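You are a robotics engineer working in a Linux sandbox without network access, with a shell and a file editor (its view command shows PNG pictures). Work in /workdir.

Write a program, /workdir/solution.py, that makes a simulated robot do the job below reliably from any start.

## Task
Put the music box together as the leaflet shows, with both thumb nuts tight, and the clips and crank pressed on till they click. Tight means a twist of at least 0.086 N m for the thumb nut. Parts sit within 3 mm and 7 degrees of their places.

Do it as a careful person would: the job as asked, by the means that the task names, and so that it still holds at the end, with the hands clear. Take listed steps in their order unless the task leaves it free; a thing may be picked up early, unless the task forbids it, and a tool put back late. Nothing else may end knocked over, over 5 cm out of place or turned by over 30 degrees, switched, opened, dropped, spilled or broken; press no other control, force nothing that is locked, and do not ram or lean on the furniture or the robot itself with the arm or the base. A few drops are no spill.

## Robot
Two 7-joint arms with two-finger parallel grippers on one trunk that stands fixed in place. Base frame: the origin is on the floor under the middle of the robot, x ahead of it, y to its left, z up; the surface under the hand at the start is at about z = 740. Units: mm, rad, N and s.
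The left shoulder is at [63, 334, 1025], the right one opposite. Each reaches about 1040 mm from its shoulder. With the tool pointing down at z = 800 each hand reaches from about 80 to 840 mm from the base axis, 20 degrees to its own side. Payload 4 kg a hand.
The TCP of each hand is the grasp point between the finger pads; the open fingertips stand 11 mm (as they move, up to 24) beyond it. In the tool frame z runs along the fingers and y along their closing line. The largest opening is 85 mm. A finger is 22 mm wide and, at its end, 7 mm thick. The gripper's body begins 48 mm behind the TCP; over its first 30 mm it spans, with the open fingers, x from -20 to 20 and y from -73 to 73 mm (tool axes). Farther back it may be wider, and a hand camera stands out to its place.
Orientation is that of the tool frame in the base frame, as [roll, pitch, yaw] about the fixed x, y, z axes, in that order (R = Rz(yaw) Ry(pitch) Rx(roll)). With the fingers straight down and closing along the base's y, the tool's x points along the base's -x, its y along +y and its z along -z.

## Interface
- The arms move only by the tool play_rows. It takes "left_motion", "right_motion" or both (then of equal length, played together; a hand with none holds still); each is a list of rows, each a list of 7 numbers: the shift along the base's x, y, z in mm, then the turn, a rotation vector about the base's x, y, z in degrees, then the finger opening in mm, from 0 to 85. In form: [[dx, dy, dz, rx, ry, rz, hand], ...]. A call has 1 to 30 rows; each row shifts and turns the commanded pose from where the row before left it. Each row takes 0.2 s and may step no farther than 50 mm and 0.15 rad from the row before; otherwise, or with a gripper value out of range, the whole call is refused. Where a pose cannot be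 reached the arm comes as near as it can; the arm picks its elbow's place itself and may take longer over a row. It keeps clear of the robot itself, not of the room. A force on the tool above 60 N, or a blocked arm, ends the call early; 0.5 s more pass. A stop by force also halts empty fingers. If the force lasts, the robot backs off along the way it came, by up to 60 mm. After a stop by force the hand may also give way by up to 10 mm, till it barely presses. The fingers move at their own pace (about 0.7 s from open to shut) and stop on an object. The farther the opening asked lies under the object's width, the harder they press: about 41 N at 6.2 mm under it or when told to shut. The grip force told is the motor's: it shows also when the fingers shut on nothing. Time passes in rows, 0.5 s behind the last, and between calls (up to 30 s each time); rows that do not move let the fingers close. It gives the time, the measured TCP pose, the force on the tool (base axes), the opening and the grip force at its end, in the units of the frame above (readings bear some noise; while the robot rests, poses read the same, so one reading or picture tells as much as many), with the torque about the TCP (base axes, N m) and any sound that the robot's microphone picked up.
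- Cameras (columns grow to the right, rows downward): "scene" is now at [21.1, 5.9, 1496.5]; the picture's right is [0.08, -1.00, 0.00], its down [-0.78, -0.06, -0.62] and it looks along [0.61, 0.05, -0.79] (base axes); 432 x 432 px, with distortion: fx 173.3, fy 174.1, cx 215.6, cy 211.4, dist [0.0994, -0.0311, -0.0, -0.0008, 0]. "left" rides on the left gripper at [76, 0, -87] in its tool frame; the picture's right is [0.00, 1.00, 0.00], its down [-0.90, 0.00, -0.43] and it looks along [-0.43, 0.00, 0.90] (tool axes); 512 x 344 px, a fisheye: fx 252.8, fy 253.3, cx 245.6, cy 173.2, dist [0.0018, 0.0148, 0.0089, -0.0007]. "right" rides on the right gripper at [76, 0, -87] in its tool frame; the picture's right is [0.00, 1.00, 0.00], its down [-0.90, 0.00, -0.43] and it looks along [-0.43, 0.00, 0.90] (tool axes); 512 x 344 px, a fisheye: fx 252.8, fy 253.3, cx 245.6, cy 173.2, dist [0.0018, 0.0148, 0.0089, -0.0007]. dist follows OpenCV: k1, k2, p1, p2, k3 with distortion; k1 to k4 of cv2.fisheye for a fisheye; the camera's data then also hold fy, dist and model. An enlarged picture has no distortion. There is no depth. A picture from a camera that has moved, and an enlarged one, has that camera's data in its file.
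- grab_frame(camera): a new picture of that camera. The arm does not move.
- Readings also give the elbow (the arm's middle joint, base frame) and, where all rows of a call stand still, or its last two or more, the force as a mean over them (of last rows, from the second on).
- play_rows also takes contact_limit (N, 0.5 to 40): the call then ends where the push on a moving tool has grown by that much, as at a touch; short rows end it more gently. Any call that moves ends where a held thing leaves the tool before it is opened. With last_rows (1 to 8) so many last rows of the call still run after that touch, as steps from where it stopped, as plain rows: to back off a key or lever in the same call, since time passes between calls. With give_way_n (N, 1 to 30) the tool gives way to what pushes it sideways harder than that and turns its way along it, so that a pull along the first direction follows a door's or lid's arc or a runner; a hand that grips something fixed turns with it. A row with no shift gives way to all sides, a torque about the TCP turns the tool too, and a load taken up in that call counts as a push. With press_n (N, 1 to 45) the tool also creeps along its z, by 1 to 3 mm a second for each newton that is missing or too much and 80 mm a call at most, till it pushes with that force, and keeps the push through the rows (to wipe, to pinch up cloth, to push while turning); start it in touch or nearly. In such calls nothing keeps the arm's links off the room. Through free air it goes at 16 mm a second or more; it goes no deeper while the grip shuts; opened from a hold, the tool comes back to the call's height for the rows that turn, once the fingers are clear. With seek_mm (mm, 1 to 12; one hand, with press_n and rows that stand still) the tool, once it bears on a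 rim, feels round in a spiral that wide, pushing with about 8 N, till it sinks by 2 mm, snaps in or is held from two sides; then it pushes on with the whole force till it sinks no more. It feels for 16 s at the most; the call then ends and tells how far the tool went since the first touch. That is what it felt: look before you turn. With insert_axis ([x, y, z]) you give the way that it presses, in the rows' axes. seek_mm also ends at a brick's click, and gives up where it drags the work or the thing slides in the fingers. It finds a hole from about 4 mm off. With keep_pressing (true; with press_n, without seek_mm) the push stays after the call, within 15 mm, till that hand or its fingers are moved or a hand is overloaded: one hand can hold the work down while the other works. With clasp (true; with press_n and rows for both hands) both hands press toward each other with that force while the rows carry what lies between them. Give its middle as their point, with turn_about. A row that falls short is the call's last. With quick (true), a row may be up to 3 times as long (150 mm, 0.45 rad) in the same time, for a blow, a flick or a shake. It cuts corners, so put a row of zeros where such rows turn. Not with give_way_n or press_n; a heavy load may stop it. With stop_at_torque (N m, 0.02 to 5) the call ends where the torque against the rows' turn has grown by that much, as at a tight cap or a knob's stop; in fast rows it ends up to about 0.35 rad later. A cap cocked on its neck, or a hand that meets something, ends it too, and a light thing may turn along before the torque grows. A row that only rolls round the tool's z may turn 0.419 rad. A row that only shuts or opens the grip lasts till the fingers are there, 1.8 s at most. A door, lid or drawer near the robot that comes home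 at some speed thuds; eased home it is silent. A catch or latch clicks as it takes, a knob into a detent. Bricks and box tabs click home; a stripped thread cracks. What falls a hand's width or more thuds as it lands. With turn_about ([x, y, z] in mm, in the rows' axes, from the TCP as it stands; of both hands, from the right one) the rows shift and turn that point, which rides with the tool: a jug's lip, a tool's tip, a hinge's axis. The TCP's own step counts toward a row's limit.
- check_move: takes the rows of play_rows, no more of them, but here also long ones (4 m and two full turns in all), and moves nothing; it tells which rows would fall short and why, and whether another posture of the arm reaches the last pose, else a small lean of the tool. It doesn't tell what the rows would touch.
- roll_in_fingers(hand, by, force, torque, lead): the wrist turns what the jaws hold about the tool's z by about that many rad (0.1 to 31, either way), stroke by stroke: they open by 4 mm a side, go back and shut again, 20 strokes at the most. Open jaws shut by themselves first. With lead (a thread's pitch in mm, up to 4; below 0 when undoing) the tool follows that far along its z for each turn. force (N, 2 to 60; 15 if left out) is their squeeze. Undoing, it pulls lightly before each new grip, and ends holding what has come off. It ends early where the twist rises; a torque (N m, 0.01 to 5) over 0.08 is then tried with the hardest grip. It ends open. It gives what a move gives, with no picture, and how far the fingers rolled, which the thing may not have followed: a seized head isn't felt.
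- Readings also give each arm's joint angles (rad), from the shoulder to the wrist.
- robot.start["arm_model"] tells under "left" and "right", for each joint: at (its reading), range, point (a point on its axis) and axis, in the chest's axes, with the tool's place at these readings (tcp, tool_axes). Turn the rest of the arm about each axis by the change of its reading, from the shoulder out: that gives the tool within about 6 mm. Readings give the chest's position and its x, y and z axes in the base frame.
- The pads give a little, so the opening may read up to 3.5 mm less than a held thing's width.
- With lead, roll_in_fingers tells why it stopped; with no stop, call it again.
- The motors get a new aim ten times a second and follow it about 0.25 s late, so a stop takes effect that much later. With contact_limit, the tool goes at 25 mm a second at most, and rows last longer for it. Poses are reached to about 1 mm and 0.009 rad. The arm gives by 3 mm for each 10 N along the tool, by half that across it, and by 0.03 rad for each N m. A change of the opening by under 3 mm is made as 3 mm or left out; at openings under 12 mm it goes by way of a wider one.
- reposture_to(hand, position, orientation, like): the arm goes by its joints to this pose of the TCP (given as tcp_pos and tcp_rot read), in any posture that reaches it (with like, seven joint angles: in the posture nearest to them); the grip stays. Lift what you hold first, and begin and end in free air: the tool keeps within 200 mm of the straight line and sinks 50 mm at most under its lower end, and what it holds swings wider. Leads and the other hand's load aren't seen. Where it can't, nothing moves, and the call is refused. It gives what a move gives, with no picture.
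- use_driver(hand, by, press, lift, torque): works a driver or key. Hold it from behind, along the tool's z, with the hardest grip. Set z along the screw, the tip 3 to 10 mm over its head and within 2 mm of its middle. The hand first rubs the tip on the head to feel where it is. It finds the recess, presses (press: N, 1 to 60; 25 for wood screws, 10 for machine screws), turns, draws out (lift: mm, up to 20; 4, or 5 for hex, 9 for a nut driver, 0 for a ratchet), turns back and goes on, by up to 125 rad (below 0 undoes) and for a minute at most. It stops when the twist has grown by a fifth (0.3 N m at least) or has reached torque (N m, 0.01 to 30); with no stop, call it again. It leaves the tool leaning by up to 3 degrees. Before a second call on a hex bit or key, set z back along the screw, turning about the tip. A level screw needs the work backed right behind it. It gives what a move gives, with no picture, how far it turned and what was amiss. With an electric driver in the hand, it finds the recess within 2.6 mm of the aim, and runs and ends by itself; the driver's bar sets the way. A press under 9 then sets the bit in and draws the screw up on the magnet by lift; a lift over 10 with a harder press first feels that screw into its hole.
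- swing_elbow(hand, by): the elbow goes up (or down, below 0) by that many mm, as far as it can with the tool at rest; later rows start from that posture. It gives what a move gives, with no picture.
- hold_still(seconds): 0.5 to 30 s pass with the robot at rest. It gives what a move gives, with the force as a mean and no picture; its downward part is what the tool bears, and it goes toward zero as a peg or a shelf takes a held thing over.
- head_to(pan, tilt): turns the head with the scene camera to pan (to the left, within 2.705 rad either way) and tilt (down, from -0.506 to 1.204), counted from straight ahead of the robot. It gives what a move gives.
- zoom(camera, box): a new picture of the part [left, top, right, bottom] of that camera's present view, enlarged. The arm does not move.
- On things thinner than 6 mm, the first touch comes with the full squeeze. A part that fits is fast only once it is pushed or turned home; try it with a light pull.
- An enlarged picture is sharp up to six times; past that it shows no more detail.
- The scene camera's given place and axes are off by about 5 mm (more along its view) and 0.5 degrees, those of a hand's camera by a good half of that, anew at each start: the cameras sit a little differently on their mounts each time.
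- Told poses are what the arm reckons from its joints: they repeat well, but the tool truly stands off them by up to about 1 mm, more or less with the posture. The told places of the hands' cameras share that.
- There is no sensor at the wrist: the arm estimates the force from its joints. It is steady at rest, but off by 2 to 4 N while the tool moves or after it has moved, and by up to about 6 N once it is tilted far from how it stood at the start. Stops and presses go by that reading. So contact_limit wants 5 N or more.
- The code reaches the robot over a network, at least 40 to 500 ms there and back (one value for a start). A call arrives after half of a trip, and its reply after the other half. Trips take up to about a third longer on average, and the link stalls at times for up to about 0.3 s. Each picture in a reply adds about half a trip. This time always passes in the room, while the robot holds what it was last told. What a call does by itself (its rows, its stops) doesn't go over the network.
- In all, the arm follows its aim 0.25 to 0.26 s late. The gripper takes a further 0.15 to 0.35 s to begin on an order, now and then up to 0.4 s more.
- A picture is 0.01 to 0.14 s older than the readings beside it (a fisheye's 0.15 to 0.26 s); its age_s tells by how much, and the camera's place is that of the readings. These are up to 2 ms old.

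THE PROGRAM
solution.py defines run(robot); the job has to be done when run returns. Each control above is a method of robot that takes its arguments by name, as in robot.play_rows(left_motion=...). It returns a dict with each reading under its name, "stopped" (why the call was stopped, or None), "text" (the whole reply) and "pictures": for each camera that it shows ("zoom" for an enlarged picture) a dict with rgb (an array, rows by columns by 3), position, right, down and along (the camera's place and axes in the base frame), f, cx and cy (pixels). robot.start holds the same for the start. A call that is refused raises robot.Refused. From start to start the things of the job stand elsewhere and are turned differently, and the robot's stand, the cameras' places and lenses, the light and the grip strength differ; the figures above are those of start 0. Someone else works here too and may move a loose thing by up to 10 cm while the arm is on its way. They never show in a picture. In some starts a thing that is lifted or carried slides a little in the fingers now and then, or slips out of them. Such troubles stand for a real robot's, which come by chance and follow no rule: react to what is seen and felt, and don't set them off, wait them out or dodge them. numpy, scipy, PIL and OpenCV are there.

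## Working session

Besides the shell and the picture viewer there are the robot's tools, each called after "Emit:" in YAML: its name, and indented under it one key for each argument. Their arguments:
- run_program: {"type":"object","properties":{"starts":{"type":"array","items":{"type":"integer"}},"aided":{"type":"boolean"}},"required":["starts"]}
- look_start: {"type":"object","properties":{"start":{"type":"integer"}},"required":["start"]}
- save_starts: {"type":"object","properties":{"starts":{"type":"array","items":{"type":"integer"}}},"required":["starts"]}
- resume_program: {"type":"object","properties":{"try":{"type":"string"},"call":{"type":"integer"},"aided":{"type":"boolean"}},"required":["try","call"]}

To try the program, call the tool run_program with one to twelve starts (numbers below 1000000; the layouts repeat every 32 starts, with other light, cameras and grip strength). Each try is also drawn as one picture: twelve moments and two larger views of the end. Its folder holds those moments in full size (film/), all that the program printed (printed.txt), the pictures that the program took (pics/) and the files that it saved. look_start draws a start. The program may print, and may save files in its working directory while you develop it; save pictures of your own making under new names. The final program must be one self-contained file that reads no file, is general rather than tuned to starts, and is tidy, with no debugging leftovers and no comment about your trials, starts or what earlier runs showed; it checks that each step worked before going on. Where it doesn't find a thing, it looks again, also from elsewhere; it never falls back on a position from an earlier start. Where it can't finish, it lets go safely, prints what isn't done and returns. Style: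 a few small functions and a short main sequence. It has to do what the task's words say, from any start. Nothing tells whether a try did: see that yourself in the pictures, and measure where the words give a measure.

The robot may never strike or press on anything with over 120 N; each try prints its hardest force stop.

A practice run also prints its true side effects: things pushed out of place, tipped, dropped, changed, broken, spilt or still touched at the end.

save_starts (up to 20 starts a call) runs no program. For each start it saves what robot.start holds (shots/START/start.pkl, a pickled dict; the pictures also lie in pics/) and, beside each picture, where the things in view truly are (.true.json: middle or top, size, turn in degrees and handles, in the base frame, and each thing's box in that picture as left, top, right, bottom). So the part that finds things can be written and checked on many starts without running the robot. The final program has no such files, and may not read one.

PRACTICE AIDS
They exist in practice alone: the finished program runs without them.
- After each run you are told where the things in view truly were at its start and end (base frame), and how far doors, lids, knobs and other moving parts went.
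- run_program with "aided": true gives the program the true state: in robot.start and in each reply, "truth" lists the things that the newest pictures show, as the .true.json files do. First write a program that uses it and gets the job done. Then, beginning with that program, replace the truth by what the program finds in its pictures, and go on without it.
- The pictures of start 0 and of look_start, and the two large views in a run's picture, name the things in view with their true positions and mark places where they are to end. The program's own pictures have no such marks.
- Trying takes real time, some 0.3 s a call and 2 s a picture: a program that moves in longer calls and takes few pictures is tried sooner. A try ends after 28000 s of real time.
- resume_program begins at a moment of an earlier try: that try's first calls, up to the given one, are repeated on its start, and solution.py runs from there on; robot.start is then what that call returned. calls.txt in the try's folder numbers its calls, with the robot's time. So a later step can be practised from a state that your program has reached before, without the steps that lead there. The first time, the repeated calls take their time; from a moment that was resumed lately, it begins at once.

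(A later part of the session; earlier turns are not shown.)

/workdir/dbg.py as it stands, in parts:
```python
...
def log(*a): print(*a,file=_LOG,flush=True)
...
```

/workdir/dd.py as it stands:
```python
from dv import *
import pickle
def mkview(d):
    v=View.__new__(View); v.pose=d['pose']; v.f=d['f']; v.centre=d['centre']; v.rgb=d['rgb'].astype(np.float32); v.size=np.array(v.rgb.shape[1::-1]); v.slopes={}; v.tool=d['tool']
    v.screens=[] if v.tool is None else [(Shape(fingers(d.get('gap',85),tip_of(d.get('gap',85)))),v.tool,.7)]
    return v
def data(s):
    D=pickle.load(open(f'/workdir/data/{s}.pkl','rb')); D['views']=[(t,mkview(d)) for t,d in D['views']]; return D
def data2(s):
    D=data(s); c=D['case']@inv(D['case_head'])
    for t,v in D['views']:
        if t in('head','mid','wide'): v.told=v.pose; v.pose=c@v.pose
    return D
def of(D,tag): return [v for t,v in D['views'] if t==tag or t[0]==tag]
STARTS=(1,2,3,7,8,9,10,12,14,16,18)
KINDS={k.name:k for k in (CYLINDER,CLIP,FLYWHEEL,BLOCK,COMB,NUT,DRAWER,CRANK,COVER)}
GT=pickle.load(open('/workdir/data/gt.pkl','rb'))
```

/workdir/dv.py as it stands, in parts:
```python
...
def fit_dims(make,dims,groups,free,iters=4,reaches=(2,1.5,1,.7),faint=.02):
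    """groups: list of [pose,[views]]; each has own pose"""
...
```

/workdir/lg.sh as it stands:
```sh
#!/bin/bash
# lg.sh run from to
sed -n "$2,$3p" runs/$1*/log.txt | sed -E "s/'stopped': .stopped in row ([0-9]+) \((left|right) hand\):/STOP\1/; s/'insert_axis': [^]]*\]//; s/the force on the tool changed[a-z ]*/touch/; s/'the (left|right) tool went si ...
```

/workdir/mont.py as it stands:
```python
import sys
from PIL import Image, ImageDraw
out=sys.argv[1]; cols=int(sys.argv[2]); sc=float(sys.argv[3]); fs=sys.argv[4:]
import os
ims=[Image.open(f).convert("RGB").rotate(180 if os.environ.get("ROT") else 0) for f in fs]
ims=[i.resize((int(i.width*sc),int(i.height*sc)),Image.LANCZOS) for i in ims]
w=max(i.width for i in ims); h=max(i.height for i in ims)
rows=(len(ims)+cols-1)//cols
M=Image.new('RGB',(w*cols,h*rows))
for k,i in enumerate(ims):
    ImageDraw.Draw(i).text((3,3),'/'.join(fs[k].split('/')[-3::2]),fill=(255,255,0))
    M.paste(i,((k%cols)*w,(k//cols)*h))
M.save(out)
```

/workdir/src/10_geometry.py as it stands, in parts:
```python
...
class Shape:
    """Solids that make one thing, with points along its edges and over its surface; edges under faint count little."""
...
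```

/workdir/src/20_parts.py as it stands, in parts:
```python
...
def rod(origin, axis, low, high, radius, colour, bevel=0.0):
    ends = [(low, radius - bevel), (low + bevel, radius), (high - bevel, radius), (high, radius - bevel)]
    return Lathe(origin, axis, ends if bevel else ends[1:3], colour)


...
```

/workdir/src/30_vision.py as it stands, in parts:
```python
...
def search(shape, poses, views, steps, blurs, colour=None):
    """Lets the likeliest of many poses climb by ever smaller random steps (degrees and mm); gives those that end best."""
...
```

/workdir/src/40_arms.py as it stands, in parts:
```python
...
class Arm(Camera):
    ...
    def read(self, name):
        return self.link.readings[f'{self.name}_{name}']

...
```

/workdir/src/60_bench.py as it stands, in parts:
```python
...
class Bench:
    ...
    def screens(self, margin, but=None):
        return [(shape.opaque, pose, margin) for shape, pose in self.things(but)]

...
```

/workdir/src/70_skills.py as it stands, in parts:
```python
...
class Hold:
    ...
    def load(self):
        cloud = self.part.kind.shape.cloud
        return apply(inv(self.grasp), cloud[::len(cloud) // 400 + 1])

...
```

```bash
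cd /workdir && cat > ev.sh <<'EOF'
#!/bin/bash
# ev.sh run : events
grep -n -E '===== fill|TROUBLE|PLAN|heard|Trace' runs/$1/log.txt | sed -E "s/(:[0-9]+ .) .*(press_n': [0-9]+)?.*'heard'/\1 heard/; s/ +/ /g; s/; the commanded.*//; s/ cpu [0-9]+//; s/last=True //; s/===== fill/##/" | cut -c1-130
EOF
chmod +x ev.sh; for s in 0 10; do N=$(grep -n 'left the tool' runs/014_start$s/log.txt | head -1 | cut -d: -f1); ./lg.sh 014_start$s $((N-6)) $((N+14)) 150; grep -E 'PLAN bearing' runs/014_start$s/log.txt; done
```

```text
191 l n15 d[ -0.09 -0.09 -30.24] -> [-195.75 -133.44 46.93] F[-1.1 -0.6 1.8] g35.5/0 {cl: 7} 
192 l n3 -> [-195.75 -133.54 47.23] F[-0.9 -0.6 2.1] g22.0/40 
 TRUTH flywheel [-196. -133. 50.] {'yaw': -6.0, 'tilt': 1}
193 l n14 d[ 0.01 0.02 30. ] -> [-195.68 -133.84 77.63] F[-2.8 -1. 0.6] g22.0/41 {cl: 15} 
 d52 match flywheel 0.88 at [-196.15 -134.02 49.9 ] moved [-0.16 0.18 0.36] [-0.77 0.27 -0.01]
 TRUTH flywheel [-85. 15. 19.] {'yaw': -75.0, 'tilt': 159}
195 l n12 d[152.51 215.64 74.34] -> [-68.8 19.46 134.03] F[-2.9 -1.1 0.5] g0.0/32 {STOP8 the held thing left the tool; the commanded p'}
TROUBLE the left arm was stopped in row 8 (left hand): the held thing left the tool; the commanded pose is now the measured one
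 TRUTH flywheel [-81. 15. 19.] {'yaw': -79.0, 'tilt': 159}
196 l n14 d[-0.06 -0.12 30. ] -> [-68.72 19.15 164.03] F[-1.7 -0.2 0.6] g0.0/33 {cl: 15} 
197 l n7 d[ 21.58 23.72 102.36] -> [-45.81 41.1 266.63] F[-2.3 -0.2 0. ] g0.0/33 
198 l n3 -> [-45.81 41.1 266.23] F[-2.4 0.1 0.1] g85.1/0 
200 l n6 d[-42.44 -72.13 -2.69] -> [-93.68 -27.11 263.83] F[-1.1 -0.9 1.7] g85.1/0 
202 l n7 d[ 32.68 64.8 -109.88] -> [-55.44 34.85 153.83] F[-1.8 0. 0.8] g85.1/0 
204 l n6 d[-44.13 -71.57 -5.61] -> [-105.2 -33.21 147.73] F[-0.4 -1.6 0.2] g85.1/0 
 d53 recognise flywheel 0.88 at [-80.72 13.95 19.26] moved [-0.35 0.21 2.17] [ 0.62 -1.07 -0.43]
TROUBLE no hand can get at the flywheel as it lies
206 l n15 d[-1.05 -1.75 29.93] -> [-106.37 -34.12 178.33] F[-1. -1.6 0.4] g85.1/0 {cl: 15} 
207 l n6 d[ 44.42 72.98 -22.22] -> [-56.57 34.44 155.73] F[-0.4 -2.4 -0.6] g85.1/0 
209 l n6 d[-43.39 -70.88 -5.34] -> [-105.63 -32.38 150.53] F[ 0. -2.1 -0.2] g85.1/0 
 d54 recognise flywheel 0.90 at [-80.53 14.07 18.77] moved [ 0.19 0.12 -0.49] [ 0.02 -0.01 -0.01]
PLAN bearing clip cost 2.61 left w33.4 last=True from [-121.  324.    5.] tilts 31 60 end [17. 48. 71.] cpu 12
PLAN bearing clip cost 5.67 left w33.4 last=False from [131. 219.  -2.] tilts 14 15 end [ -49. -196.    6.] cpu 6
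PLAN bearing clip cost 5.02 left w33.4 last=False from [180. 154.  -2.] tilts 14 15 end [ -49. -196.    6.] cpu 6
PLAN bearing clip cost 2.57 right w33.4 last=True from [ -53. -190.    6.] tilts 31 60 end [ 18. -64.  71.] cpu 7
178 r n14 d[ -0.85 0.19 -29.2 ] -> [-153.06 -31.13 48.98] F[1.8 0.2 1.2] g35.6/0 {cl: 7} 
179 r n3 -> [-153.07 -31.23 48.98] F[1.7 0.1 1.3] g22.1/41 
 TRUTH flywheel [-155. -27. 49.] {'yaw': -54.0, 'tilt': 0}
180 r n15 d[-0.04 -0.01 30. ] -> [-153.14 -30.72 78.68] F[ 0.9 -0.1 -2.6] g22.1/42 {cl: 15} 
 d51 match flywheel 0.95 at [-153.44 -27.11 50.27] moved [ 0.57 -0.89 -0.08] [0.05 0.12 0. ]
 TRUTH flywheel [-81. 56. 19.] {'yaw': 44.0, 'tilt': 159}
182 r n17 d[116.38 108.56 73.88] -> [-85.29 26.87 120.18] F[-0.5 0.3 -1.1] g0.0/34 {STOP9 the held thing left the tool; the commanded '}
TROUBLE the right arm was stopped in row 9 (right hand): the held thing left the tool; the commanded pose is now the measured one
183 r n14 d[-0.15 0.13 30. ] -> [-85.08 27.05 150.28] F[ 0.2 -1.2 -2.8] g0.0/34 {cl: 15} 
184 r n14 d[-87.44 16.64 110.66] -> [-171.16 47.2 261.58] F[ 1.4 0.1 -1.5] g0.0/34 
185 r n3 -> [-171.16 47.3 261.48] F[ 1.5 0.2 -1.6] g85.1/0 
187 r n6 d[64.66 53.63 5. ] -> [-103.35 98.19 266.08] F[-0.7 -0.3 -0.9] g85.1/0 
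189 r n7 d[ -22.29 -61.83 -111.08] -> [-129.64 36.76 155.38] F[ 1.1 0.2 -1.6] g85.1/0 
191 r n6 d[65.91 53.66 5.16] -> [-60.64 87.68 160.38] F[-0.2 -0.9 -1. ] g85.1/0 
 d52 recognise flywheel 0.89 at [-80.72 56.34 20.05] moved [-0.53 0.22 2.65] [ 0.07 -0.27 0.1 ]
TROUBLE no hand can get at the flywheel as it lies
193 r n14 d[-1.54 -1.25 29.93] -> [-61.88 86.74 190.38] F[-0.4 -0.5 -3.4] g85.1/0 {cl: 15} 
194 r n6 d[-64.84 -52.34 -32.73] -> [-129.5 37.65 157.78] F[ 0.5 0.9 -0.5] g85.1/0 
196 r n6 d[65.27 52.95 5.42] -> [-61.87 86.94 162.98] F[-1.2 -0.1 -1.4] g85.1/0 
 d53 recognise flywheel 0.88 at [-80.89 56.23 19.95] moved [-0.17 -0.1 -0.1 ] [ 0.03 -0.09 0.03]
TROUBLE no hand can get at the flywheel as it lies
PLAN bearing clip cost 2.47 left w33.4 last=True from [-123.  335.    6.] tilts 30 60 end [17. 50. 71.] cpu 13
PLAN bearing clip cost 8.74 right w33.4 last=False from [-214.  230.    1.] tilts 32 60 end [-138. -112.    6.] cpu 6
PLAN bearing clip cost 2.15 right w33.4 last=True from [-138. -104.    7.] tilts 30 60 end [ 16. -62.  71.] cpu 6
```

```bash
cd /workdir && ./ev.sh 014_start14 | grep -v -E "snap|no hand"; N=$(grep -n 'not in its seat' runs/014_start7/log.txt | head -1 | cut -d: -f1); ./lg.sh 014_start7 $((N-34)) $N 140 | grep -v -E 'match (case) 0.[7-9]|g85'; grep 'PLAN bear' runs/014_start7/log.txt
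```

```text
94:## pin cylinder t 176.3
95:PLAN pin cylinder cost 0.81 left w30.4 from [ 54. 302. 24.] tilts 29 30 end [18. -6. 70.]
134:TROUBLE the pin cylinder does not sit right
138:PLAN pin cylinder cost 0.65 right w30.4 from [ 17. -33. 72.] tilts 0 0 end [17. -6. 70.]
168:## bearing clip t 314.0
169:PLAN bearing clip cost 2.68 left w33.4 from [104. 404. 6.] tilts 26 60 end [17. 51. 71.]
182:TROUBLE the left arm was stopped in row 4 (left hand): the held thing left the tool
190:PLAN bearing clip cost 4.43 left w9.5 last=False from [-173. 321. 6.] tilts 2 0 end [-32. 229. 6.]
215:PLAN bearing clip cost 2.38 left w33.4 from [-37. 223. 5.] tilts 32 60 end [17. 51. 71.]
248:## bearing clip t 503.6
249:PLAN bearing clip cost 5.64 left w9.5 last=False from [103. 392. 7.] tilts 2 0 end [-119. 320. 6.]
273:PLAN bearing clip cost 2.53 right w33.4 from [-118. 312. 5.] tilts 47 45 end [ 16. -61. 71.]
306:## flywheel t 631.1
307:PLAN flywheel cost 0.10 right w22 from [ 126. -208. 11.] tilts 15 15 end [-28. 70. 46.]
339:## comb block t 683.4
340:PLAN comb block cost 0.70 right w70 from [-205. 256. 10.] tilts 1 0 end [-35. -8. 56.]
374:## steel comb t 744.4
375:PLAN steel comb cost 0.28 right w70 from [-129. 210. 11.] tilts 0 0 end [-36. -6. 69.]
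409:## thumb nut t 797.1
410:PLAN thumb nut cost 0.62 left w22 from [-20. 145. 8.] tilts 1 0 end [-35. 18. 85.]
447:## thumb nut t 1046.5
448:PLAN thumb nut cost 2.20 left w22 last=False from [ 88. 175. 8.] tilts 15 15 end [-130. 100. 8.]
471:PLAN thumb nut cost 0.13 right w22 from [-129. 100. 8.] tilts 1 0 end [-37. -30. 85.]
507:## trinket drawer t 1331.7
508:PLAN trinket drawer cost 1.45 right w54 from [-149. -371. 18.] tilts 8 0 end [-101. 4. 9.]
560:## crank t 1438.0
561:PLAN crank cost 2.70 right w16.0 from [ 107. -274. 7.] tilts 0 0 end [ 14. -116. 70.]
613:TROUBLE the right arm does not get there
630:PLAN crank cost 1.84 right w16.0 from [ 10. -152. 8.] tilts 3 0 end [ 14. -115. 70.]
679:TROUBLE the right arm does not get there
696:PLAN crank cost 4.52 right w17.2 last=False from [ -6. -126. 8.] tilts 11 15 end [-137. 17. 8.]
720:PLAN crank cost 1.93 right w16.0 from [-140. -6. 8.] tilts 5 0 end [ 19. -110. 70.]
770:TROUBLE the right arm does not get there
352 l n7 -> [ 15.36 60.37 110.2 ] F[-12.1 12. 40.4] g0.0/25 {'press_n': 40, , 'keep_pressing': True} 
 d110 match drawer 0.73 at [-124.87 0.97 21.46] moved [ 0.37 -0.08 -0.13] [ 0.28 -0.32 0.01]
 TRUTH trinket drawer [-112. 2. 21.] {'yaw': -95.0, 'tilt': 0}
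355 r n3 d[ 9.29 -0.72 -0.58] -> [-125.36 1.34 29.09] F[-0.3 0.9 -1.4] g54.1/35 
 d112 match drawer 0.59 at [-114.18 1.48 20.35] moved [0.67 0.15 0.01] [-0. -0.37 0.02]
358 r n2 d[-1.17 0.2 0.12] -> [-126.86 1.21 29.49] F[-0.8 1.9 -1.7] g54.1/35 
359 r n22 d[39.16 -3.44 -0.26] -> [-122.87 0.35 29.29] F[-2.9 0.6 -0.9] g54.1/34 {cl: 7} {STOP5 touch'}
 TRUTH trinket drawer [-68. 0. 23.] {'yaw': -95.0, 'tilt': 1}
360 r n7 -> [-81.19 -0. 31.79] F[-4.2 -0.3 -1.8] g54.1/34 {'press_n': 10, , 'seek_mm': 2.5} {STOP7 it sank and bears again, or is held from 
361 r n3 -> [-81.25 -0.51 31.39] F[-4. -0.7 -2.5] g61.1/0 
362 r n15 d[-0.01 -0.11 30. ] -> [-80.78 -0.07 61.99] F[-1.3 -0.9 -1.2] g61.1/0 {cl: 15} 
363 r n3 -> [-81.12 0.31 61.79] F[-1.2 -1. -1. ] g0.0/25 
364 r n7 d[-57.3 6.12 -23.21] -> [-138.79 1.1 38.19] F[-2.2 0. -1. ] g0.0/25 
 TRUTH trinket drawer [-43. -1. 22.] {'yaw': -95.0, 'tilt': 0}
365 r n18 d[39.7 -3.3 0.39] -> [-104.03 1.86 37.39] F[-2.2 -0.3 -0.6] g0.0/25 {cl: 7} {STOP18 touch'}
366 r n5 d[ 5. -1.1 1.19] -> [-103.59 1.4 37.49] F[-8.9 0.1 -1. ] g0.0/25 {cl: 7} 
367 r n7 -> [-103.31 1.62 37.69] F[-12.2 -0.3 -0.4] g0.0/24 {'press_n': 12, } 
368 r n7 -> [-103.74 0.78 38.19] F[-4.9 -0.9 -1.8] g0.0/25 {'press_n': 4, } 
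369 r n5 d[-19.91 1.87 -0. ] -> [-122.33 1.1 39.59] F[-0.6 -0.4 0.7] g0.0/24 
370 l n5 d[-0. 0. 30.] -> [ 15.2 59.85 111.6 ] F[ 0. 0.1 -0.6] g0.0/28 
371 l n5 d[ 1.9 -0.9 28.6] -> [ 17.46 59.14 140.9 ] F[-0.5 2. -2.5] g0.0/28 
372 l n6 d[ 12.38 149.49 80. ] -> [ 17.2 208.83 220.6 ] F[ 0.4 -1.3 -1.3] g0.0/29 
373 l repo n1 d[0 0 0] -> [-296.66 586.7 291.3 ] F[-1. 0.8 -1.5] g0.0/28 
374 r n15 d[ -5.13 18.29 113.42] -> [-129.99 19.01 151.99] F[-0.1 -0.5 -1. ] g0.0/25 
 d114 match case 0.54 at [-1.46 1.54 45.91] moved [1.6 0.99 3.41] [-0.31 0.19 -0.52]
 d115 match drawer 0.58 at [-44.98 0.09 22.79] moved [ 0.5 -2.1 -1.72] [0.28 0.53 0.38]
 d117 match drawer 0.77 at [-44.81 -1.62 20.2 ] moved [ 0.06 -4.17 1.01] [ 0.8 0.66 -0.16]
TROUBLE the trinket drawer is not in its seat
PLAN bearing clip cost 5.75 left w9.5 last=False from [102.  84.   7.] tilts 2 0 end [-38. 192.   6.] cpu 14
PLAN bearing clip cost 2.48 left w33.4 last=True from [-39. 199.   6.] tilts 32 60 end [17. 50. 71.] cpu 15
PLAN bearing clip cost 7.74 left w33.4 last=False from [-13. 439.   2.] tilts 44 45 end [-38. 208.   6.] cpu 8
PLAN bearing clip cost 2.38 right w33.4 last=True from [-39. 200.   6.] tilts 29 60 end [ 19. -63.  71.] cpu 7
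```

```bash
cd /workdir && rm -f v/a.png; python3 mont.py v/a.png 4 0.75 runs/014_start7/d11[4-7].jpg; grep -E ' d11[0-7] ' runs/014_start7/log.txt; ./lg.sh 014_start14 575 614 140 | grep -v -E 'match (case) 0.[7-9]|g85| l '
```

```text
  d110 match drawer 0.73 at [-124.87    0.97   21.46] moved [ 0.37 -0.08 -0.13] [ 0.28 -0.32  0.01]
  d111 match case 0.99 at [-2.94  0.48 42.55] moved [-0.4   0.    0.05] [0.01 0.   0.08]
  d112 match drawer 0.59 at [-114.18    1.48   20.35] moved [0.67 0.15 0.01] [-0.   -0.37  0.02]
  d113 match case 0.78 at [-3.09  0.48 42.08] moved [-0.15  0.   -0.42] [ 0.1  -0.03 -0.12]
  d114 match case 0.54 at [-1.46  1.54 45.91] moved [1.6  0.99 3.41] [-0.31  0.19 -0.52]
  d115 match drawer 0.58 at [-44.98   0.09  22.79] moved [ 0.5  -2.1  -1.72] [0.28 0.53 0.38]
  d116 match case 0.82 at [-1.    2.22 40.9 ] moved [ 0.61  0.9  -1.6 ] [-0.28 -0.19  0.42]
  d117 match drawer 0.77 at [-44.81  -1.62  20.2 ] moved [ 0.06 -4.17  1.01] [ 0.8   0.66 -0.16]
 TRUTH crank [ 25. -156. 70.] {'yaw': 165.0, 'tilt': 90}
461 r n5 d[ -0.6 -20.53 -42.87] -> [ 13.53 -134.19 90.19] F[0.2 1.4 0.7] g16.0/39 
 d136 match crank 0.98 at [ 23.93 -156.21 70.96] moved [-0.06 0.13 0.27] [ 0.03 -0.16 0.1 ]
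 TRUTH crank [ 26. -148. 71.] {'yaw': 166.0, 'tilt': 90}
467 r n3 d[1.19 8.66 0.54] -> [ 14.77 -126.05 91.29] F[0.8 0.9 2.2] g16.0/39 
 d138 match crank 0.77 at [ 25.68 -147.39 70.57] moved [-0.57 0.93 -0.37] [-0.12 -0.36 0.18]
470 r n2 d[-0.7 0.77 0.22] -> [ 13.55 -125.39 91.39] F[0.9 1.1 1.1] g16.0/39 
 TRUTH bearing clip [19. 49. 77.] {'yaw': 86.0, 'tilt': 0}
 TRUTH crank [ 26. -135. 70.] {'yaw': 156.0, 'tilt': 90}
471 r n10 d[ 1.42 14.04 0.1 ] -> [ 15.35 -112.42 90.69] F[ 0.4 -3.6 1. ] g16.0/39 {cl: 7} 
 TRUTH steel comb [-22. -7. 69.] {'yaw': -94.0, 'tilt': 0}
472 r n7 -> [ 16.32 -111.69 90.29] F[ -2.4 -19.7 3.2] g16.0/38 {'press_n': 20, } 
 TRUTH crank [ 10. -152. 7.] {'yaw': -168.0, 'tilt': 90}
473 r n7 -> [ 17.09 -85.16 89.49] F[ -3.1 -20.3 2.9] g6.1/38 {'press_n': 33, } 
 TRUTH pin cylinder [ 22. -27. 70.] {'yaw': -4.0, 'tilt': 90}
 TRUTH comb block [-29. -0. 56.] {'yaw': 87.0, 'tilt': 0}
 TRUTH steel comb [-18. -0. 69.] {'yaw': -94.0, 'tilt': 0}
 TRUTH flywheel [-19. 76. 65.] {'yaw': -178.0, 'tilt': 0}
 TRUTH trinket drawer [-39. 8. 21.] {'yaw': -94.0, 'tilt': 0}
 TRUTH bearing clip [25. 56. 77.] {'yaw': 86.0, 'tilt': 0}
 TRUTH bearing clip [ 21. -56. 77.] {'yaw': -97.0, 'tilt': 0}
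 TRUTH thumb nut [-29. 24. 79.] {'yaw': -107.0, 'tilt': 0}
 TRUTH thumb nut [-30. -24. 79.] {'yaw': -153.0, 'tilt': 0}
 TRUTH music box case [ 5. 7. 41.] {'yaw': -94.0, 'tilt': 0}
474 r n7 -> [ 20.91 -72.73 88.79] F[ -1.4 -31.9 4.2] g6.1/38 {'press_n': 42, } 
475 r n7 -> [ 19.52 -73.07 88.89] F[ 6.2 -4.1 -2.9] g6.1/37 {'press_n': 4, } 
476 r n3 -> [ 14.71 -72.92 88.89] F[-3.8 -6.7 1.2] g22.4/0 
477 r n14 d[ 0.59 -0.04 29.99] -> [ 16.26 -67.97 120.99] F[0.1 2.4 0.3] g22.7/0 {cl: 15} 
478 r n3 -> [ 16.37 -68.47 121.09] F[ 0.3 1.9 -0.2] g0.0/32 
479 r n27 d[ 13.78 -51.12 -51.71] -> [ -64.24 -104.61 128.29] F[-0.6 2.5 1.2] g0.0/31 
480 r n8 d[ 95.48 -17.52 -58.91] -> [ -64.33 -104.71 126.79] F[1. 1. 2.3] g0.0/31 
481 r n8 d[ 95.58 -17.42 -57.41] -> [ -64.74 -104.62 127.09] F[0.9 2.3 1.5] g0.0/31 
482 r n8 d[ 95.98 -17.52 -57.71] -> [ -65.5 -105.75 125.39] F[0.1 1.1 2. ] g0.0/31 
TROUBLE the right arm does not get there
```

View /workdir/v/a.png

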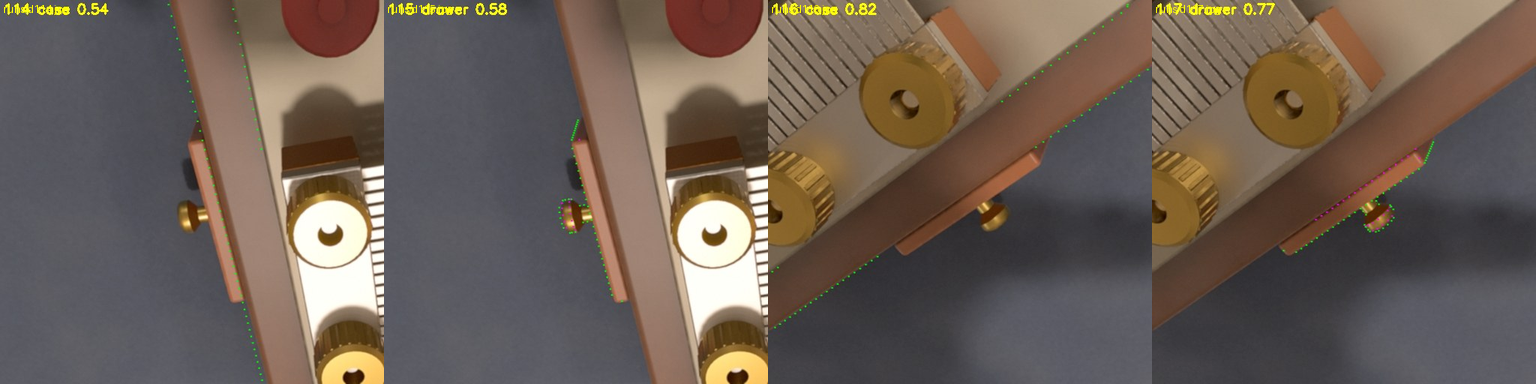

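```bash
cd /workdir && rm -f v/a.png; python3 mont.py v/a.png 4 0.75 runs/014_start14/d13[2368].jpg; grep -E ' d13[2-9] ' runs/014_start14/log.txt; ./lg.sh 014_start14 630 770 120 | grep -E "press_n': (20|33|42)|TRUTH crank"
```

```text
  d132 match crank 0.92 at [ 110.04 -274.18    5.79] moved [ 3.3  -0.47 -1.12] [ 0.13  3.38 -0.61]
  d133 match crank 0.99 at [ 111.06 -274.35   35.37] moved [-0.09  0.12 -0.2 ] [-0.29  0.47 -0.  ]
  d134 match crank 0.98 at [  24.31 -135.86  113.49] moved [-0.11  0.27  0.53] [ 0.08 -0.03  0.12]
  d135 match case 0.88 at [-0.63  0.83 44.03] moved [-0.41  1.06  1.53] [0.08 0.14 0.04]
  d136 match crank 0.98 at [  23.93 -156.21   70.96] moved [-0.06  0.13  0.27] [ 0.03 -0.16  0.1 ]
  d137 match case 0.92 at [-0.42  0.82 43.4 ] moved [ 0.31 -0.08  0.9 ] [-0.15  0.02 -0.1 ]
  d138 match crank 0.77 at [  25.68 -147.39   70.57] moved [-0.57  0.93 -0.37] [-0.12 -0.36  0.18]
  d139 match case 0.92 at [ 0.    0.84 43.41] moved [0.44 0.14 0.91] [-0.09  0.09 -0.04]
 TRUTH crank [ 9. -153. 38.] {'yaw': -168.0, 'tilt': 90}
 TRUTH crank [ 30. -155. 69.] {'yaw': 0.0, 'tilt': 90}
 TRUTH crank [ 32. -141. 70.] {'yaw': 13.0, 'tilt': 89}
 TRUTH crank [ 31. -128. 70.] {'yaw': 6.0, 'tilt': 90}
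525 r n7 -> [ 20.34 -105.76 88.29] F[ -3.2 -17.8 3. ] g15.7/39 {'press_n': 20, } 
 TRUTH crank [ -6. -126. 7.] {'yaw': 39.0, 'tilt': 90}
526 r n7 -> [ 21.38 -78.12 87.19] F[ -2.2 -19.4 -0.2] g6.1/38 {'press_n': 33, } 
527 r n7 -> [ 24.87 -68.4 86.99] F[ -5.2 -34.6 4.3] g6.1/37 {'press_n': 42, } 
 TRUTH crank [ -7. -125. 38.] {'yaw': 48.0, 'tilt': 90}
 TRUTH crank [-142. -7. 38.] {'yaw': 175.0, 'tilt': 92}
 TRUTH crank [-142. -6. 29.] {'yaw': -159.0, 'tilt': 93}
 TRUTH crank [-141. -6. 8.] {'yaw': -164.0, 'tilt': 93}
 TRUTH crank [ 30. -129. 113.] {'yaw': 3.0, 'tilt': 90}
 TRUTH crank [ 35. -146. 70.] {'yaw': 152.0, 'tilt': 90}
 TRUTH crank [ 36. -137. 70.] {'yaw': 155.0, 'tilt': 90}
 TRUTH crank [ 35. -124. 70.] {'yaw': 115.0, 'tilt': 90}
597 r n7 -> [ 26.1 -101.18 88.29] F[ -2.9 -18.4 2. ] g16.0/39 {'press_n': 20, } 
 TRUTH crank [ 33. -114. 7.] {'yaw': -27.0, 'tilt': 90}
598 r n7 -> [ 27.58 -71.62 87.09] F[ -2.6 -18.6 2.5] g6.1/38 {'press_n': 33, } 
599 r n7 -> [ 31.6 -62.79 87.19] F[ -7. -37.1 4.8] g6.1/38 {'press_n': 42, } 
```

View /workdir/v/a.png

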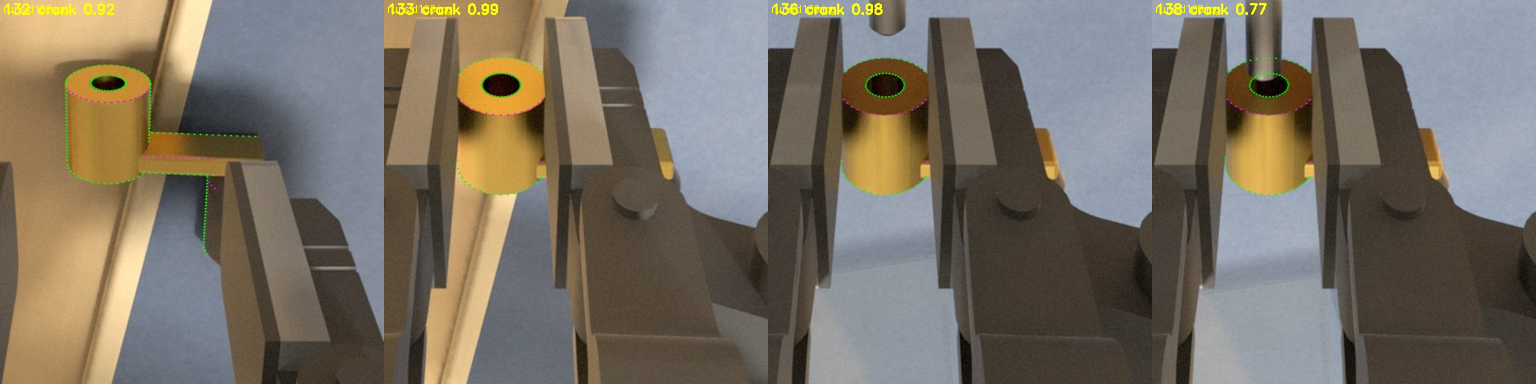

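```bash
cd /workdir && for s in 0 2 3 7 10 14; do echo -n "$s: "; grep -E "'heard': 'snap" runs/014_start$s/log.txt | sed -E "s/.* g([0-9.]+)\/([0-9]+).*press_n': ([0-9]+).*/g\1\/\2@\3/" | tr '\n' ' '; echo; done; ./lg.sh 014_start14 112 137 150 | grep -v -E 'match (case) 0.[7-9]|g85'; N=$(grep -n 'does not go in' runs/014_start3/log.txt | head -1 | cut -d: -f1); echo; ./lg.sh 014_start3 $((N-32)) $N 190 | grep -v -E 'match (case) 0.[7-9]|g85|TRUTH [^tm]|TRUTH thu'
```

```text
0: g33.6/41@20 g33.6/40@33 
2: g33.5/40@33 g33.5/40@33 g0.0/30@40 
3: g33.7/42@42 g33.7/42@20 g15.8/42@20 
7: g33.5/34@20 g33.5/35@20 
10: g33.6/42@20 g33.6/42@33 
14: g33.6/39@33 g33.6/39@33 
 TRUTH pin cylinder [ 18. -35. 82.] {'yaw': -1.0, 'tilt': 90}
84 l n3 d[ 0.72 0.1 -8.67] -> [18.09 12.62 91.17] F[-1.8 0.6 -1.2] g31.7/39 
 d24 match cylinder 0.64 at [ 18.58 -33.58 84.31] moved [0.6 0.18 0.97] [-0.1 -0. 0.13]
87 l n2 d[-0.04 0.18 -0.16] -> [18.06 13.52 90.97] F[-1.6 1.2 -2.2] g31.7/39 
 TRUTH pin cylinder [ 18. -34. 76.] {'yaw': -3.0, 'tilt': 90}
88 l n9 d[ -0.03 -0.7 -13.96] -> [17.78 13.01 84.67] F[-1. 1.3 -1.3] g31.7/39 {cl: 7} {STOP6 touch'}
 TRUTH pin cylinder [ 17. -32. 70.] {'yaw': -2.0, 'tilt': 90}
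89 l n7 -> [16.3 15.26 78.47] F[-0.1 0.3 -1.1] g31.7/38 {'press_n': 10, , 'seek_mm': 2.5} {STOP7 it sank and bears again, or is held from two ', went:
90 l n3 -> [16.2 15.16 78.47] F[-0.3 0.1 -0.7] g37.6/0 
91 l n15 d[-0.51 0.01 30. ] -> [ 16.23 14.36 108.37] F[ 0.1 -0.1 -1.1] g37.6/0 {cl: 15} 
92 l n10 d[-60.69 55.13 132.61] -> [-46.31 68.4 240.47] F[-1.1 0.3 0.2] g37.6/0 
93 l n3 -> [-46.21 68.4 240.57] F[-0.9 0.2 0. ] g84.8/0 
95 l n6 d[ 52.01 -61.3 26.92] -> [ 7.92 8.58 267.47] F[-1.7 0.3 -1. ] g84.8/0 
 d26 match case 0.67 at [-1.36 0.83 42.53] moved [-1.26 0.75 0.03] [ 0.04 -0. 0.22]
 d27 match cylinder 0.54 at [ 16.96 -31.47 72.24] moved [0.11 1.19 2.22] [1.17 0. 0.26]
97 l n11 d[-64.44 31.55 -19.58] -> [-58.1 37.99 248.97] F[ 1.5 -0.3 0.1] g84.8/0 
99 l n6 d[-16.44 -82.27 -3.69] -> [-72.24 -44.93 244.97] F[ 1.4 1. -1.4] g84.8/0 
 d29 match cylinder 0.53 at [ 16.34 -33.06 73.22] moved [-0.6 0.16 3.38] [1.98 0. 0.54]
101 l repo n1 d[0 0 0] -> [-337.36 620.97 290.57] F[ 0.8 0.5 -1.4] g84.8/0 
TROUBLE the pin cylinder does not sit right
 d30 recognise cylinder 0.64 at [ 16.82 -33.45 72.31] moved [ 0.49 -0.39 -0.9 ] [-2.47 -0.01 -0.46]

 TRUTH trinket drawer [-125. -5. 20.] {'yaw': -90.0, 'tilt': 0}
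327 r n9 d[-46.52 -0.58 -99.17] -> [-136.52 -4.64 32.4 ] F[-1.5 1.4 -2.3] g54.1/42 
328 l n3 -> [-402.44 551.38 290.97] F[ 1.2 1. -0.4] g0.0/22 
329 l n23 d[ 402.88 -501.58 -174.26] -> [ 12.97 60.36 116.77] F[ 1. -0.4 -0.8] g0.0/22 
330 l n7 d[ 0.68 0.32 -11.06] -> [ 13.27 60.26 111.57] F[-0.5 1. 2. ] g0.0/32 {cl: 7} {STOP5 touch'}
331 l n5 d[ 0.38 0.42 -5.86] -> [ 13.17 60.36 111.57] F[-0.6 0.9 2. ] g0.0/32 {cl: 7} {STOP5 touch'}
332 l n7 -> [ 13.16 60.66 110.87] F[-16.5 9.2 38.4] g0.0/32 {'press_n': 40, , 'keep_pressing': True} 
 d104 match drawer 0.78 at [-125.73 -4.19 20.96] moved [-0.46 0.02 0.07] [-0.24 -0.06 0.08]
 TRUTH trinket drawer [-115. -3. 20.] {'yaw': -90.0, 'tilt': 0}
335 r n3 d[ 9.94 0.3 -0.06] -> [-126.76 -3.52 32.3 ] F[-1.6 1.8 -0.8] g54.1/41 
 d106 match drawer 0.68 at [-114.42 -3.29 20.31] moved [0.24 0.03 0.55] [-0.07 0.97 -0. ]
338 r n2 d[-1.14 -0.1 0.57] -> [-127.73 -4.35 33.8 ] F[-0.4 0.2 -2.3] g54.1/42 
339 r n22 d[38.86 0.73 -0.93] -> [-123.75 -3.62 33.6 ] F[-1.8 0.5 -3. ] g54.1/42 {cl: 7} {STOP5 touch'}
 TRUTH trinket drawer [-109. -3. 21.] {'yaw': -90.0, 'tilt': 7}
340 r n7 -> [-119.96 -3.3 30.5 ] F[-8.8 -3.8 -5. ] g54.1/42 {'press_n': 10, , 'seek_mm': 2.5} {went: [3.5, 0.0, -2.4]}
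341 r n7 -> [-118.52 -4.35 30.3 ] F[-7.5 -1.1 -3.7] g54.1/42 {'press_n': 10, , 'seek_mm': 2.5} {went: [1.5, -0.9, -0.6]}
342 r n7 -> [-117.24 -3.91 29.4 ] F[-8. -0.2 2.7] g54.1/42 {'press_n': 14, , 'seek_mm': 2.5} {went: [1.2, 0.1, -0.8]}
343 r n7 -> [-115.99 -5.47 31.4 ] F[-7. -1.4 -2.5] g54.1/42 {'press_n': 18, , 'seek_mm': 2.5} {went: [1.1, -1.4, 2.0]}
 TRUTH trinket drawer [-116. -3. 24.] {'yaw': -90.0, 'tilt': 11}
344 r n5 d[-14.84 -0.01 -0. ] -> [-126.62 -4.71 33.2 ] F[ 2.8 1.2 -2.5] g54.1/42 
 TRUTH trinket drawer [-121. -4. 22.] {'yaw': -89.0, 'tilt': 11}
345 r n3 d[-4.24 -1.11 -1.8 ] -> [-130.79 -5.55 31.2 ] F[ 1.7 0.6 -0.8] g54.1/42 
TROUBLE the trinket drawer does not go in
```

```bash
cd /workdir && cat > seeks.py <<'EOF'
import re,sys,glob,collections
out=collections.defaultdict(list)
for f in sorted(g for a in sys.argv[1:] for g in glob.glob(f'runs/{a}*/log.txt')):
    L=open(f).read().split('\n'); kind=None; s=f.split('start')[1].split('/')[0]
    for l in L:
        if l.startswith('PLAN') and 'last=True' in l: kind=l.split(' cost')[0][5:]; out[kind].append(f' {s}:')
        if 'seek_mm' in l:
            m=re.search(r"first touch': (\[.*?\])",l); out[kind][-1]+=(m.group(1).replace(' ','') if m else '-')
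for k,v in out.items(): print(k,''.join(v))
EOF
python3 seeks.py 014; grep -h -E "roll" runs/014*/log.txt | grep -o -E "'fingers rolled': [0-9.]+|torque asked" | sed "s/'fingers rolled': //" | tr '\n' ' '
```

```text
pin cylinder  0: 10:[-1.6,2.6,-4.9] 14:[-1.7,2.3,-0.1] 14: 2:[-2.8,2.6,-1.3][-1.1,1.9,-1.5] 3:[-0.8,2.5,-8.9] 7:
bearing clip  0:[-1.8,0.9,-7.0] 0: 10:[-0.9,2.9,-0.6] 10: 14: 14:[-1.3,0.7,-7.3] 14:[-1.2,-3.5,-7.4] 2:[-2.1,-0.5,-7.8] 2: 3: 3: 7:[-0.9,1.8,-7.2] 7:[-1.0,-0.5,-0.2]
flywheel  0: 10: 14: 2: 3: 7:
comb block  14:[-1.2,2.0,-0.1] 2:[-0.1,0.3,-25.0] 3:[-1.7,-1.0,-1.0] 7:[-0.6,-0.6,-25.0]
steel comb  14:[-1.0,-1.5,-12.4] 2: 3: 7:
thumb nut  14: 14: 2: 2: 3:[-0.9,-1.1,-4.9] 3: 7: 7:
trinket drawer  14:[41.5,-2.2,0.5] 2:[43.8,-0.6,2.9] 3:[3.5,0.0,-2.4][1.5,-0.9,-0.6][1.2,0.1,-0.8][1.1,-1.4,2.0] 3:[43.2,-0.5,3.1] 7:[41.5,-4.0,2.3]
crank  14: 14: 14: 2: 2: 3:
clear cover  2: 2:[1.9,3.6,-0.5][2.5,-1.0,-1.6][9.1,-0.1,-3.9][-3.3,-2.4,-0.4] 2: 3:
15.533 15.708 torque asked 6.301 16.406 15.708 torque asked 5.62 13.963 12.566 torque asked 11.188 16.406 15.882 torque asked 5.637 13.788 15.708 torque asked 8.535 16.755 15.708 torque asked 4.957 16.581 15.708 torque asked 5.829 17.279 15.708 torque asked 4.957 
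```

```bash
cd /workdir && cat > scores.py <<'EOF'
import re,sys,glob,collections,numpy as np
out=collections.defaultdict(list)
for f in sorted(g for a in sys.argv[1:] for g in glob.glob(f'runs/{a}*/log.txt')):
    s=f.split('start')[1].split('/')[0]
    for m in re.finditer(r' d(\d+) (match|recognise) (\w+) ([\d.]+)',open(f).read()): out[m[3]].append((float(m[4]),f'{s}d{m[1]}'))
for k,v in out.items(): v.sort(); print(k,len(v),'med',v[len(v)//2][0],' '.join(f'{a}:{b}' for a,b in v[:7]))
EOF
python3 scores.py 014; rm -f v/a.png; python3 mont.py v/a.png 3 1 runs/014_start14/d0{24,27,29}.jpg
```

```text
other 24 med 0.77 0.34:2d1 0.35:7d1 0.36:0d1 0.37:10d2 0.37:14d1 0.37:3d1 0.69:14d2
case 210 med 0.82 0.54:7d114 0.62:14d145 0.63:2d132 0.64:2d142 0.66:2d134 0.66:2d144 0.66:3d133
cylinder 53 med 0.64 0.49:10d27 0.5:3d27 0.52:2d27 0.52:3d29 0.53:14d29 0.54:14d27 0.55:10d29
comb 30 med 0.8 0.76:7d83 0.77:0d8 0.77:14d92 0.77:14d94 0.78:10d8 0.78:14d97 0.78:2d70
block 30 med 0.94 0.82:7d73 0.83:2d63 0.85:2d9 0.85:3d65 0.88:14d87 0.9:3d57 0.9:3d60
drawer 44 med 0.77 0.58:7d115 0.59:2d100 0.59:7d112 0.62:14d128 0.62:3d116 0.68:3d106 0.7:14d124
cover 27 med 0.91 0.2:2d125 0.74:2d135 0.8:3d137 0.84:14d11 0.87:2d129 0.87:2d146 0.88:7d11
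flywheel 46 med 0.9 0.85:7d63 0.86:2d53 0.87:10d54 0.87:10d55 0.87:2d12 0.88:0d12 0.88:0d52
crank 53 med 0.87 0.38:14d150 0.42:14d140 0.72:14d165 0.73:14d167 0.74:14d164 0.74:14d166 0.76:2d113
nut 69 med 0.95 0.83:14d121 0.84:7d93 0.85:2d93 0.85:3d85 0.85:7d105 0.86:2d83 0.88:0d14
clip 102 med 0.91 0.22:0d36 0.39:0d37 0.69:10d17 0.76:7d16 0.78:3d30 0.8:14d17 0.8:14d61
```

View /workdir/v/a.png

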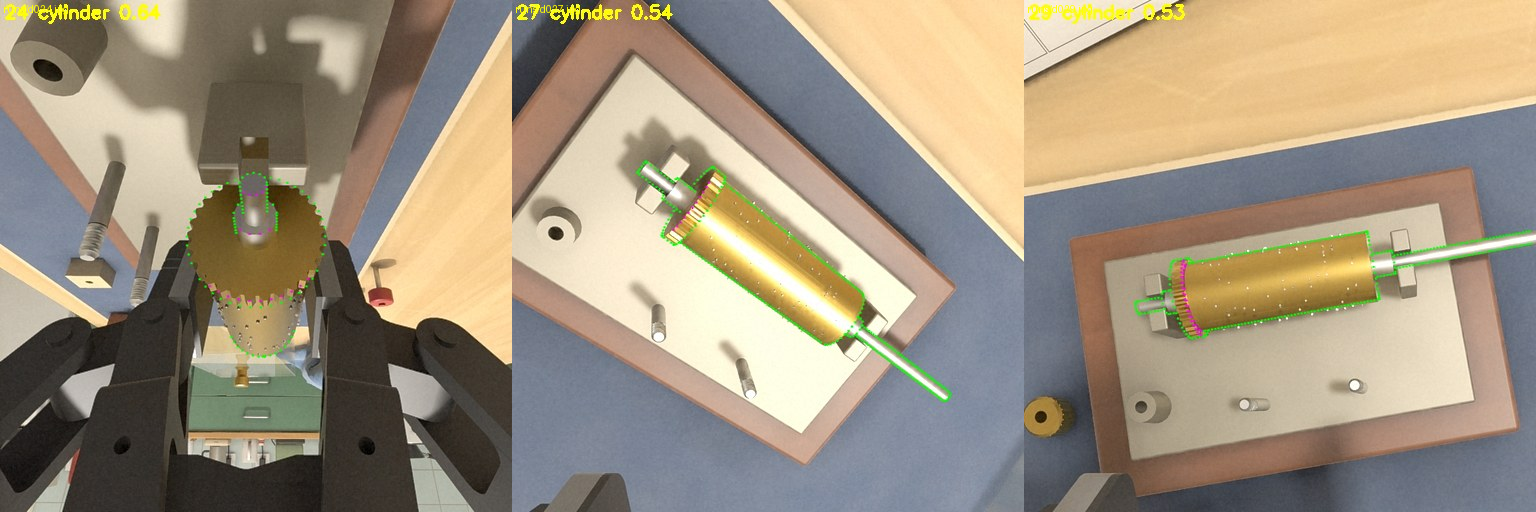

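```bash
cd /workdir && tail -5 dv.py; cat >> dd.py <<'EOF'
def rec(path):
    d=pickle.load(open(path,'rb')); vs=[]
    for w in d['views']:
        v=mkview({**w,'tool':None}); v.tool=w['tool']
        for bx,rd,p,m in w['screens']:
            s=Shape([]); s.boxes,s.rods=bx,rd; v.screens.append((s,p,m))
        vs.append(v)
    d['views']=vs; return d
def recs(run,name,stereo=None):
    import re
    for f in sorted(glob.glob(f'/workdir/runs/{run}*/log.txt')):
        for m in re.finditer(r' d(\d+) (match|recognise) %s ([\d.]+)'%name,open(f).read()):
            d=rec(f.replace('log.txt','d%03d.pkl'%int(m[1]))); d['id']=f.split('start')[1].split('/')[0]+'d'+m[1]
            if stereo is None or stereo==(len(d['views'])>1): yield d
EOF
cat > m_f.py <<'EOF'
from dd import *
D=list(recs('014','cylinder',True)); print(len(D))
def make(a,b,c,d,e,f,g,r1,r2,r3,r4): return Shape([rod(O,1,a,b,r1,'steel'),rod(O,1,c,d,r2,'steel'),rod(O,1,e,f,r3,'brass'),rod(O,1,f,g,r4,'brass')],2.5)
dims=dict(a=-119,b=64,c=-51.4,d=51.4,e=-42.2,f=38,g=43,r1=2.8,r2=5.1,r3=15.2,r4=17.5)
G=[[d['pose'],d['views']] for d in D]
r=fit_dims(make,dims,G,[k for k in dims if k!='e'],iters=5)
print([round(g[0][2,3],1) for g in G])
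EOF
python3 m_f.py
```

```text
        st=np.linalg.solve(H,g)
        for k,s in zip(free,st): dims[k]+=float(s)
    sd=np.sqrt(np.diag(inv(H)))
    print(' '.join(f'{k}={dims[k]:.2f}({s:.2f})' for k,s in zip(free,sd)),'\nscores',np.array(sc))
    return dims
18
a=-118.97(0.09) b=64.05(0.10) c=-51.65(0.06) d=51.00(0.09) f=37.86(0.08) g=42.66(0.08) r1=2.28(0.01) r2=5.08(0.02) r3=15.69(0.02) r4=17.79(0.03) 
scores [0.71 0.57 0.7  0.61 0.63 0.73 0.62 0.65 0.66 0.67 0.67 0.6  0.65 0.65 0.62 0.73 0.57 0.63]
[np.float64(24.9), np.float64(70.9), np.float64(24.5), np.float64(70.7), np.float64(69.9), np.float64(24.6), np.float64(70.9), np.float64(70.9), np.float64(69.7), np.float64(71.3), np.float64(23.8), np.float64(70.7), np.float64(24.9), np.float64(71.3), np.float64(70.1), np.float64(25.7), np.float64(69.5), np.float64(69.8)]
```

```bash
cd /workdir && ./lg.sh 014_start2 543 640 150 | grep -E 'cover|seek|TRUTH music'; rm -f v/a.png; python3 mont.py v/a.png 3 0.9 runs/014_start2/d{126,131,136}.jpg
```

```text
 d126 recognise cover 0.89 at [ 212.69 -356.5 33.37] moved [ 97.18 -12.58 -7.18] [-0.55 -4.59 -4.06]
PLAN clear cover cost 0.54 right w17.6 last=True from [ 213. -356. 33.] tilts 30 30 end [-1. 5. 39.] cpu 1
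 d127 match cover 0.93 at [ 212.71 -356.58 33.03] moved [ 0.02 -0.08 -0.34] [ 0.1 -0.08 -0.01]
 TRUTH clear cover [ 210. -358. 60.] {'yaw': -67.0, 'tilt': 0}
 d128 match cover 0.91 at [ 212.91 -356.85 62.36] moved [ 0.01 -0.92 0.24] [0.18 0.21 0.05]
 TRUTH clear cover [ -4. 5. 144.] {'yaw': -89.0, 'tilt': 0}
 d129 match cover 0.87 at [ -0.57 4.68 146.01] moved [ 0. -0.68 0.26] [0.97 0.02 0.15]
 TRUTH clear cover [ -5. 3. 140.] {'yaw': -89.0, 'tilt': 1}
 d131 match cover 0.93 at [ -1.51 3.68 142.18] moved [-0.1 -0.13 0.06] [ 0.95 -0.08 0.14]
 TRUTH clear cover [ -4. 4. 129.] {'yaw': -89.0, 'tilt': 1}
 d133 match cover 0.94 at [ -1.02 4.41 132.04] moved [-0.07 0.5 0.43] [ 0.1 -0.09 0.03]
 TRUTH clear cover [-7. 5. 89.] {'yaw': -88.0, 'tilt': 3}
 TRUTH clear cover [-5. 9. 89.] {'yaw': -87.0, 'tilt': 5}
445 r n7 -> [-10.57 12.14 142.41] F[-3.1 0.3 8.5] g17.9/40 {'press_n': 10, , 'seek_mm': 2.5} {went: [1.9, 3.6, -0.5]}
446 r n7 -> [ -7.74 11.14 140.81] F[0.6 1.7 6.7] g17.9/40 {'press_n': 10, , 'seek_mm': 2.5} {went: [2.5, -1.0, -1.6]}
 TRUTH clear cover [ 3. 6. 86.] {'yaw': -90.0, 'tilt': 8}
447 r n7 -> [ 1.17 11.24 136.91] F[-7.3 -5.6 7.5] g17.9/40 {'press_n': 14, , 'seek_mm': 2.5} {went: [9.1, -0.1, -3.9]}
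448 r n7 -> [ -1.66 8.94 136.61] F[3.4 5.8 8.1] g17.9/40 {'press_n': 18, , 'seek_mm': 2.5} {went: [-3.3, -2.4, -0.4]}
 TRUTH clear cover [ 2. -2. 132.] {'yaw': -89.0, 'tilt': 7}
 TRUTH clear cover [ 2. 4. 136.] {'yaw': -89.0, 'tilt': 7}
TROUBLE the clear cover does not go in
 TRUTH clear cover [ 2. 5. 166.] {'yaw': -89.0, 'tilt': 7}
 TRUTH clear cover [ -20. -254. 72.] {'yaw': -2.0, 'tilt': 7}
 d135 match cover 0.74 at [ -16.33 -252.72 70.9 ] moved [-0.97 -2.36 0.35] [-8.16 -0.93 0.17]
 TRUTH clear cover [ -19. -252. 62.] {'yaw': -1.0, 'tilt': 3}
 TRUTH clear cover [ -19. -252. 43.] {'yaw': -1.0, 'tilt': 2}
 TRUTH clear cover [ -18. -252. 39.] {'yaw': -1.0, 'tilt': 0}
 d136 recognise cover 0.89 at [ -14.59 -251.35 41.79] moved [ 0.24 -2.3 -0.02] [0.06 0.69 0.72]
PLAN clear cover cost 0.28 right w17.6 last=True from [ -15. -251. 42.] tilts 15 15 end [-0. 5. 39.] cpu 1
 d137 match cover 0.91 at [ -14.9 -251.52 42.05] moved [-0.31 -0.17 0.26] [-0.06 -0.38 0.01]
 TRUTH clear cover [ -19. -252. 69.] {'yaw': -1.0, 'tilt': 0}
 d138 match cover 0.90 at [ -15.54 -251.03 71.82] moved [-0.78 -0. -0.33] [-0.15 0.1 0.16]
 d139 match cover 0.93 at [ -0.91 5.44 146. ] moved [-0.57 0.57 -0.03] [ 0.2 -0.05 -0.13]
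 d141 match cover 0.93 at [ -1.1 4.49 142.13] moved [-0.36 0.36 0.62] [ 0. 0.07 -0.02]
 d143 match cover 0.93 at [ -0.16 5.02 133.91] moved [-0.12 0.3 0.26] [ 0.1 0.02 -0.05]
 TRUTH clear cover [-3. 4. 78.] {'yaw': -89.0, 'tilt': 0}
 d146 match cover 0.87 at [ 0.01 4.19 80.17] moved [ 0.93 -0.18 0.34] [0.02 0.31 0.13]
```

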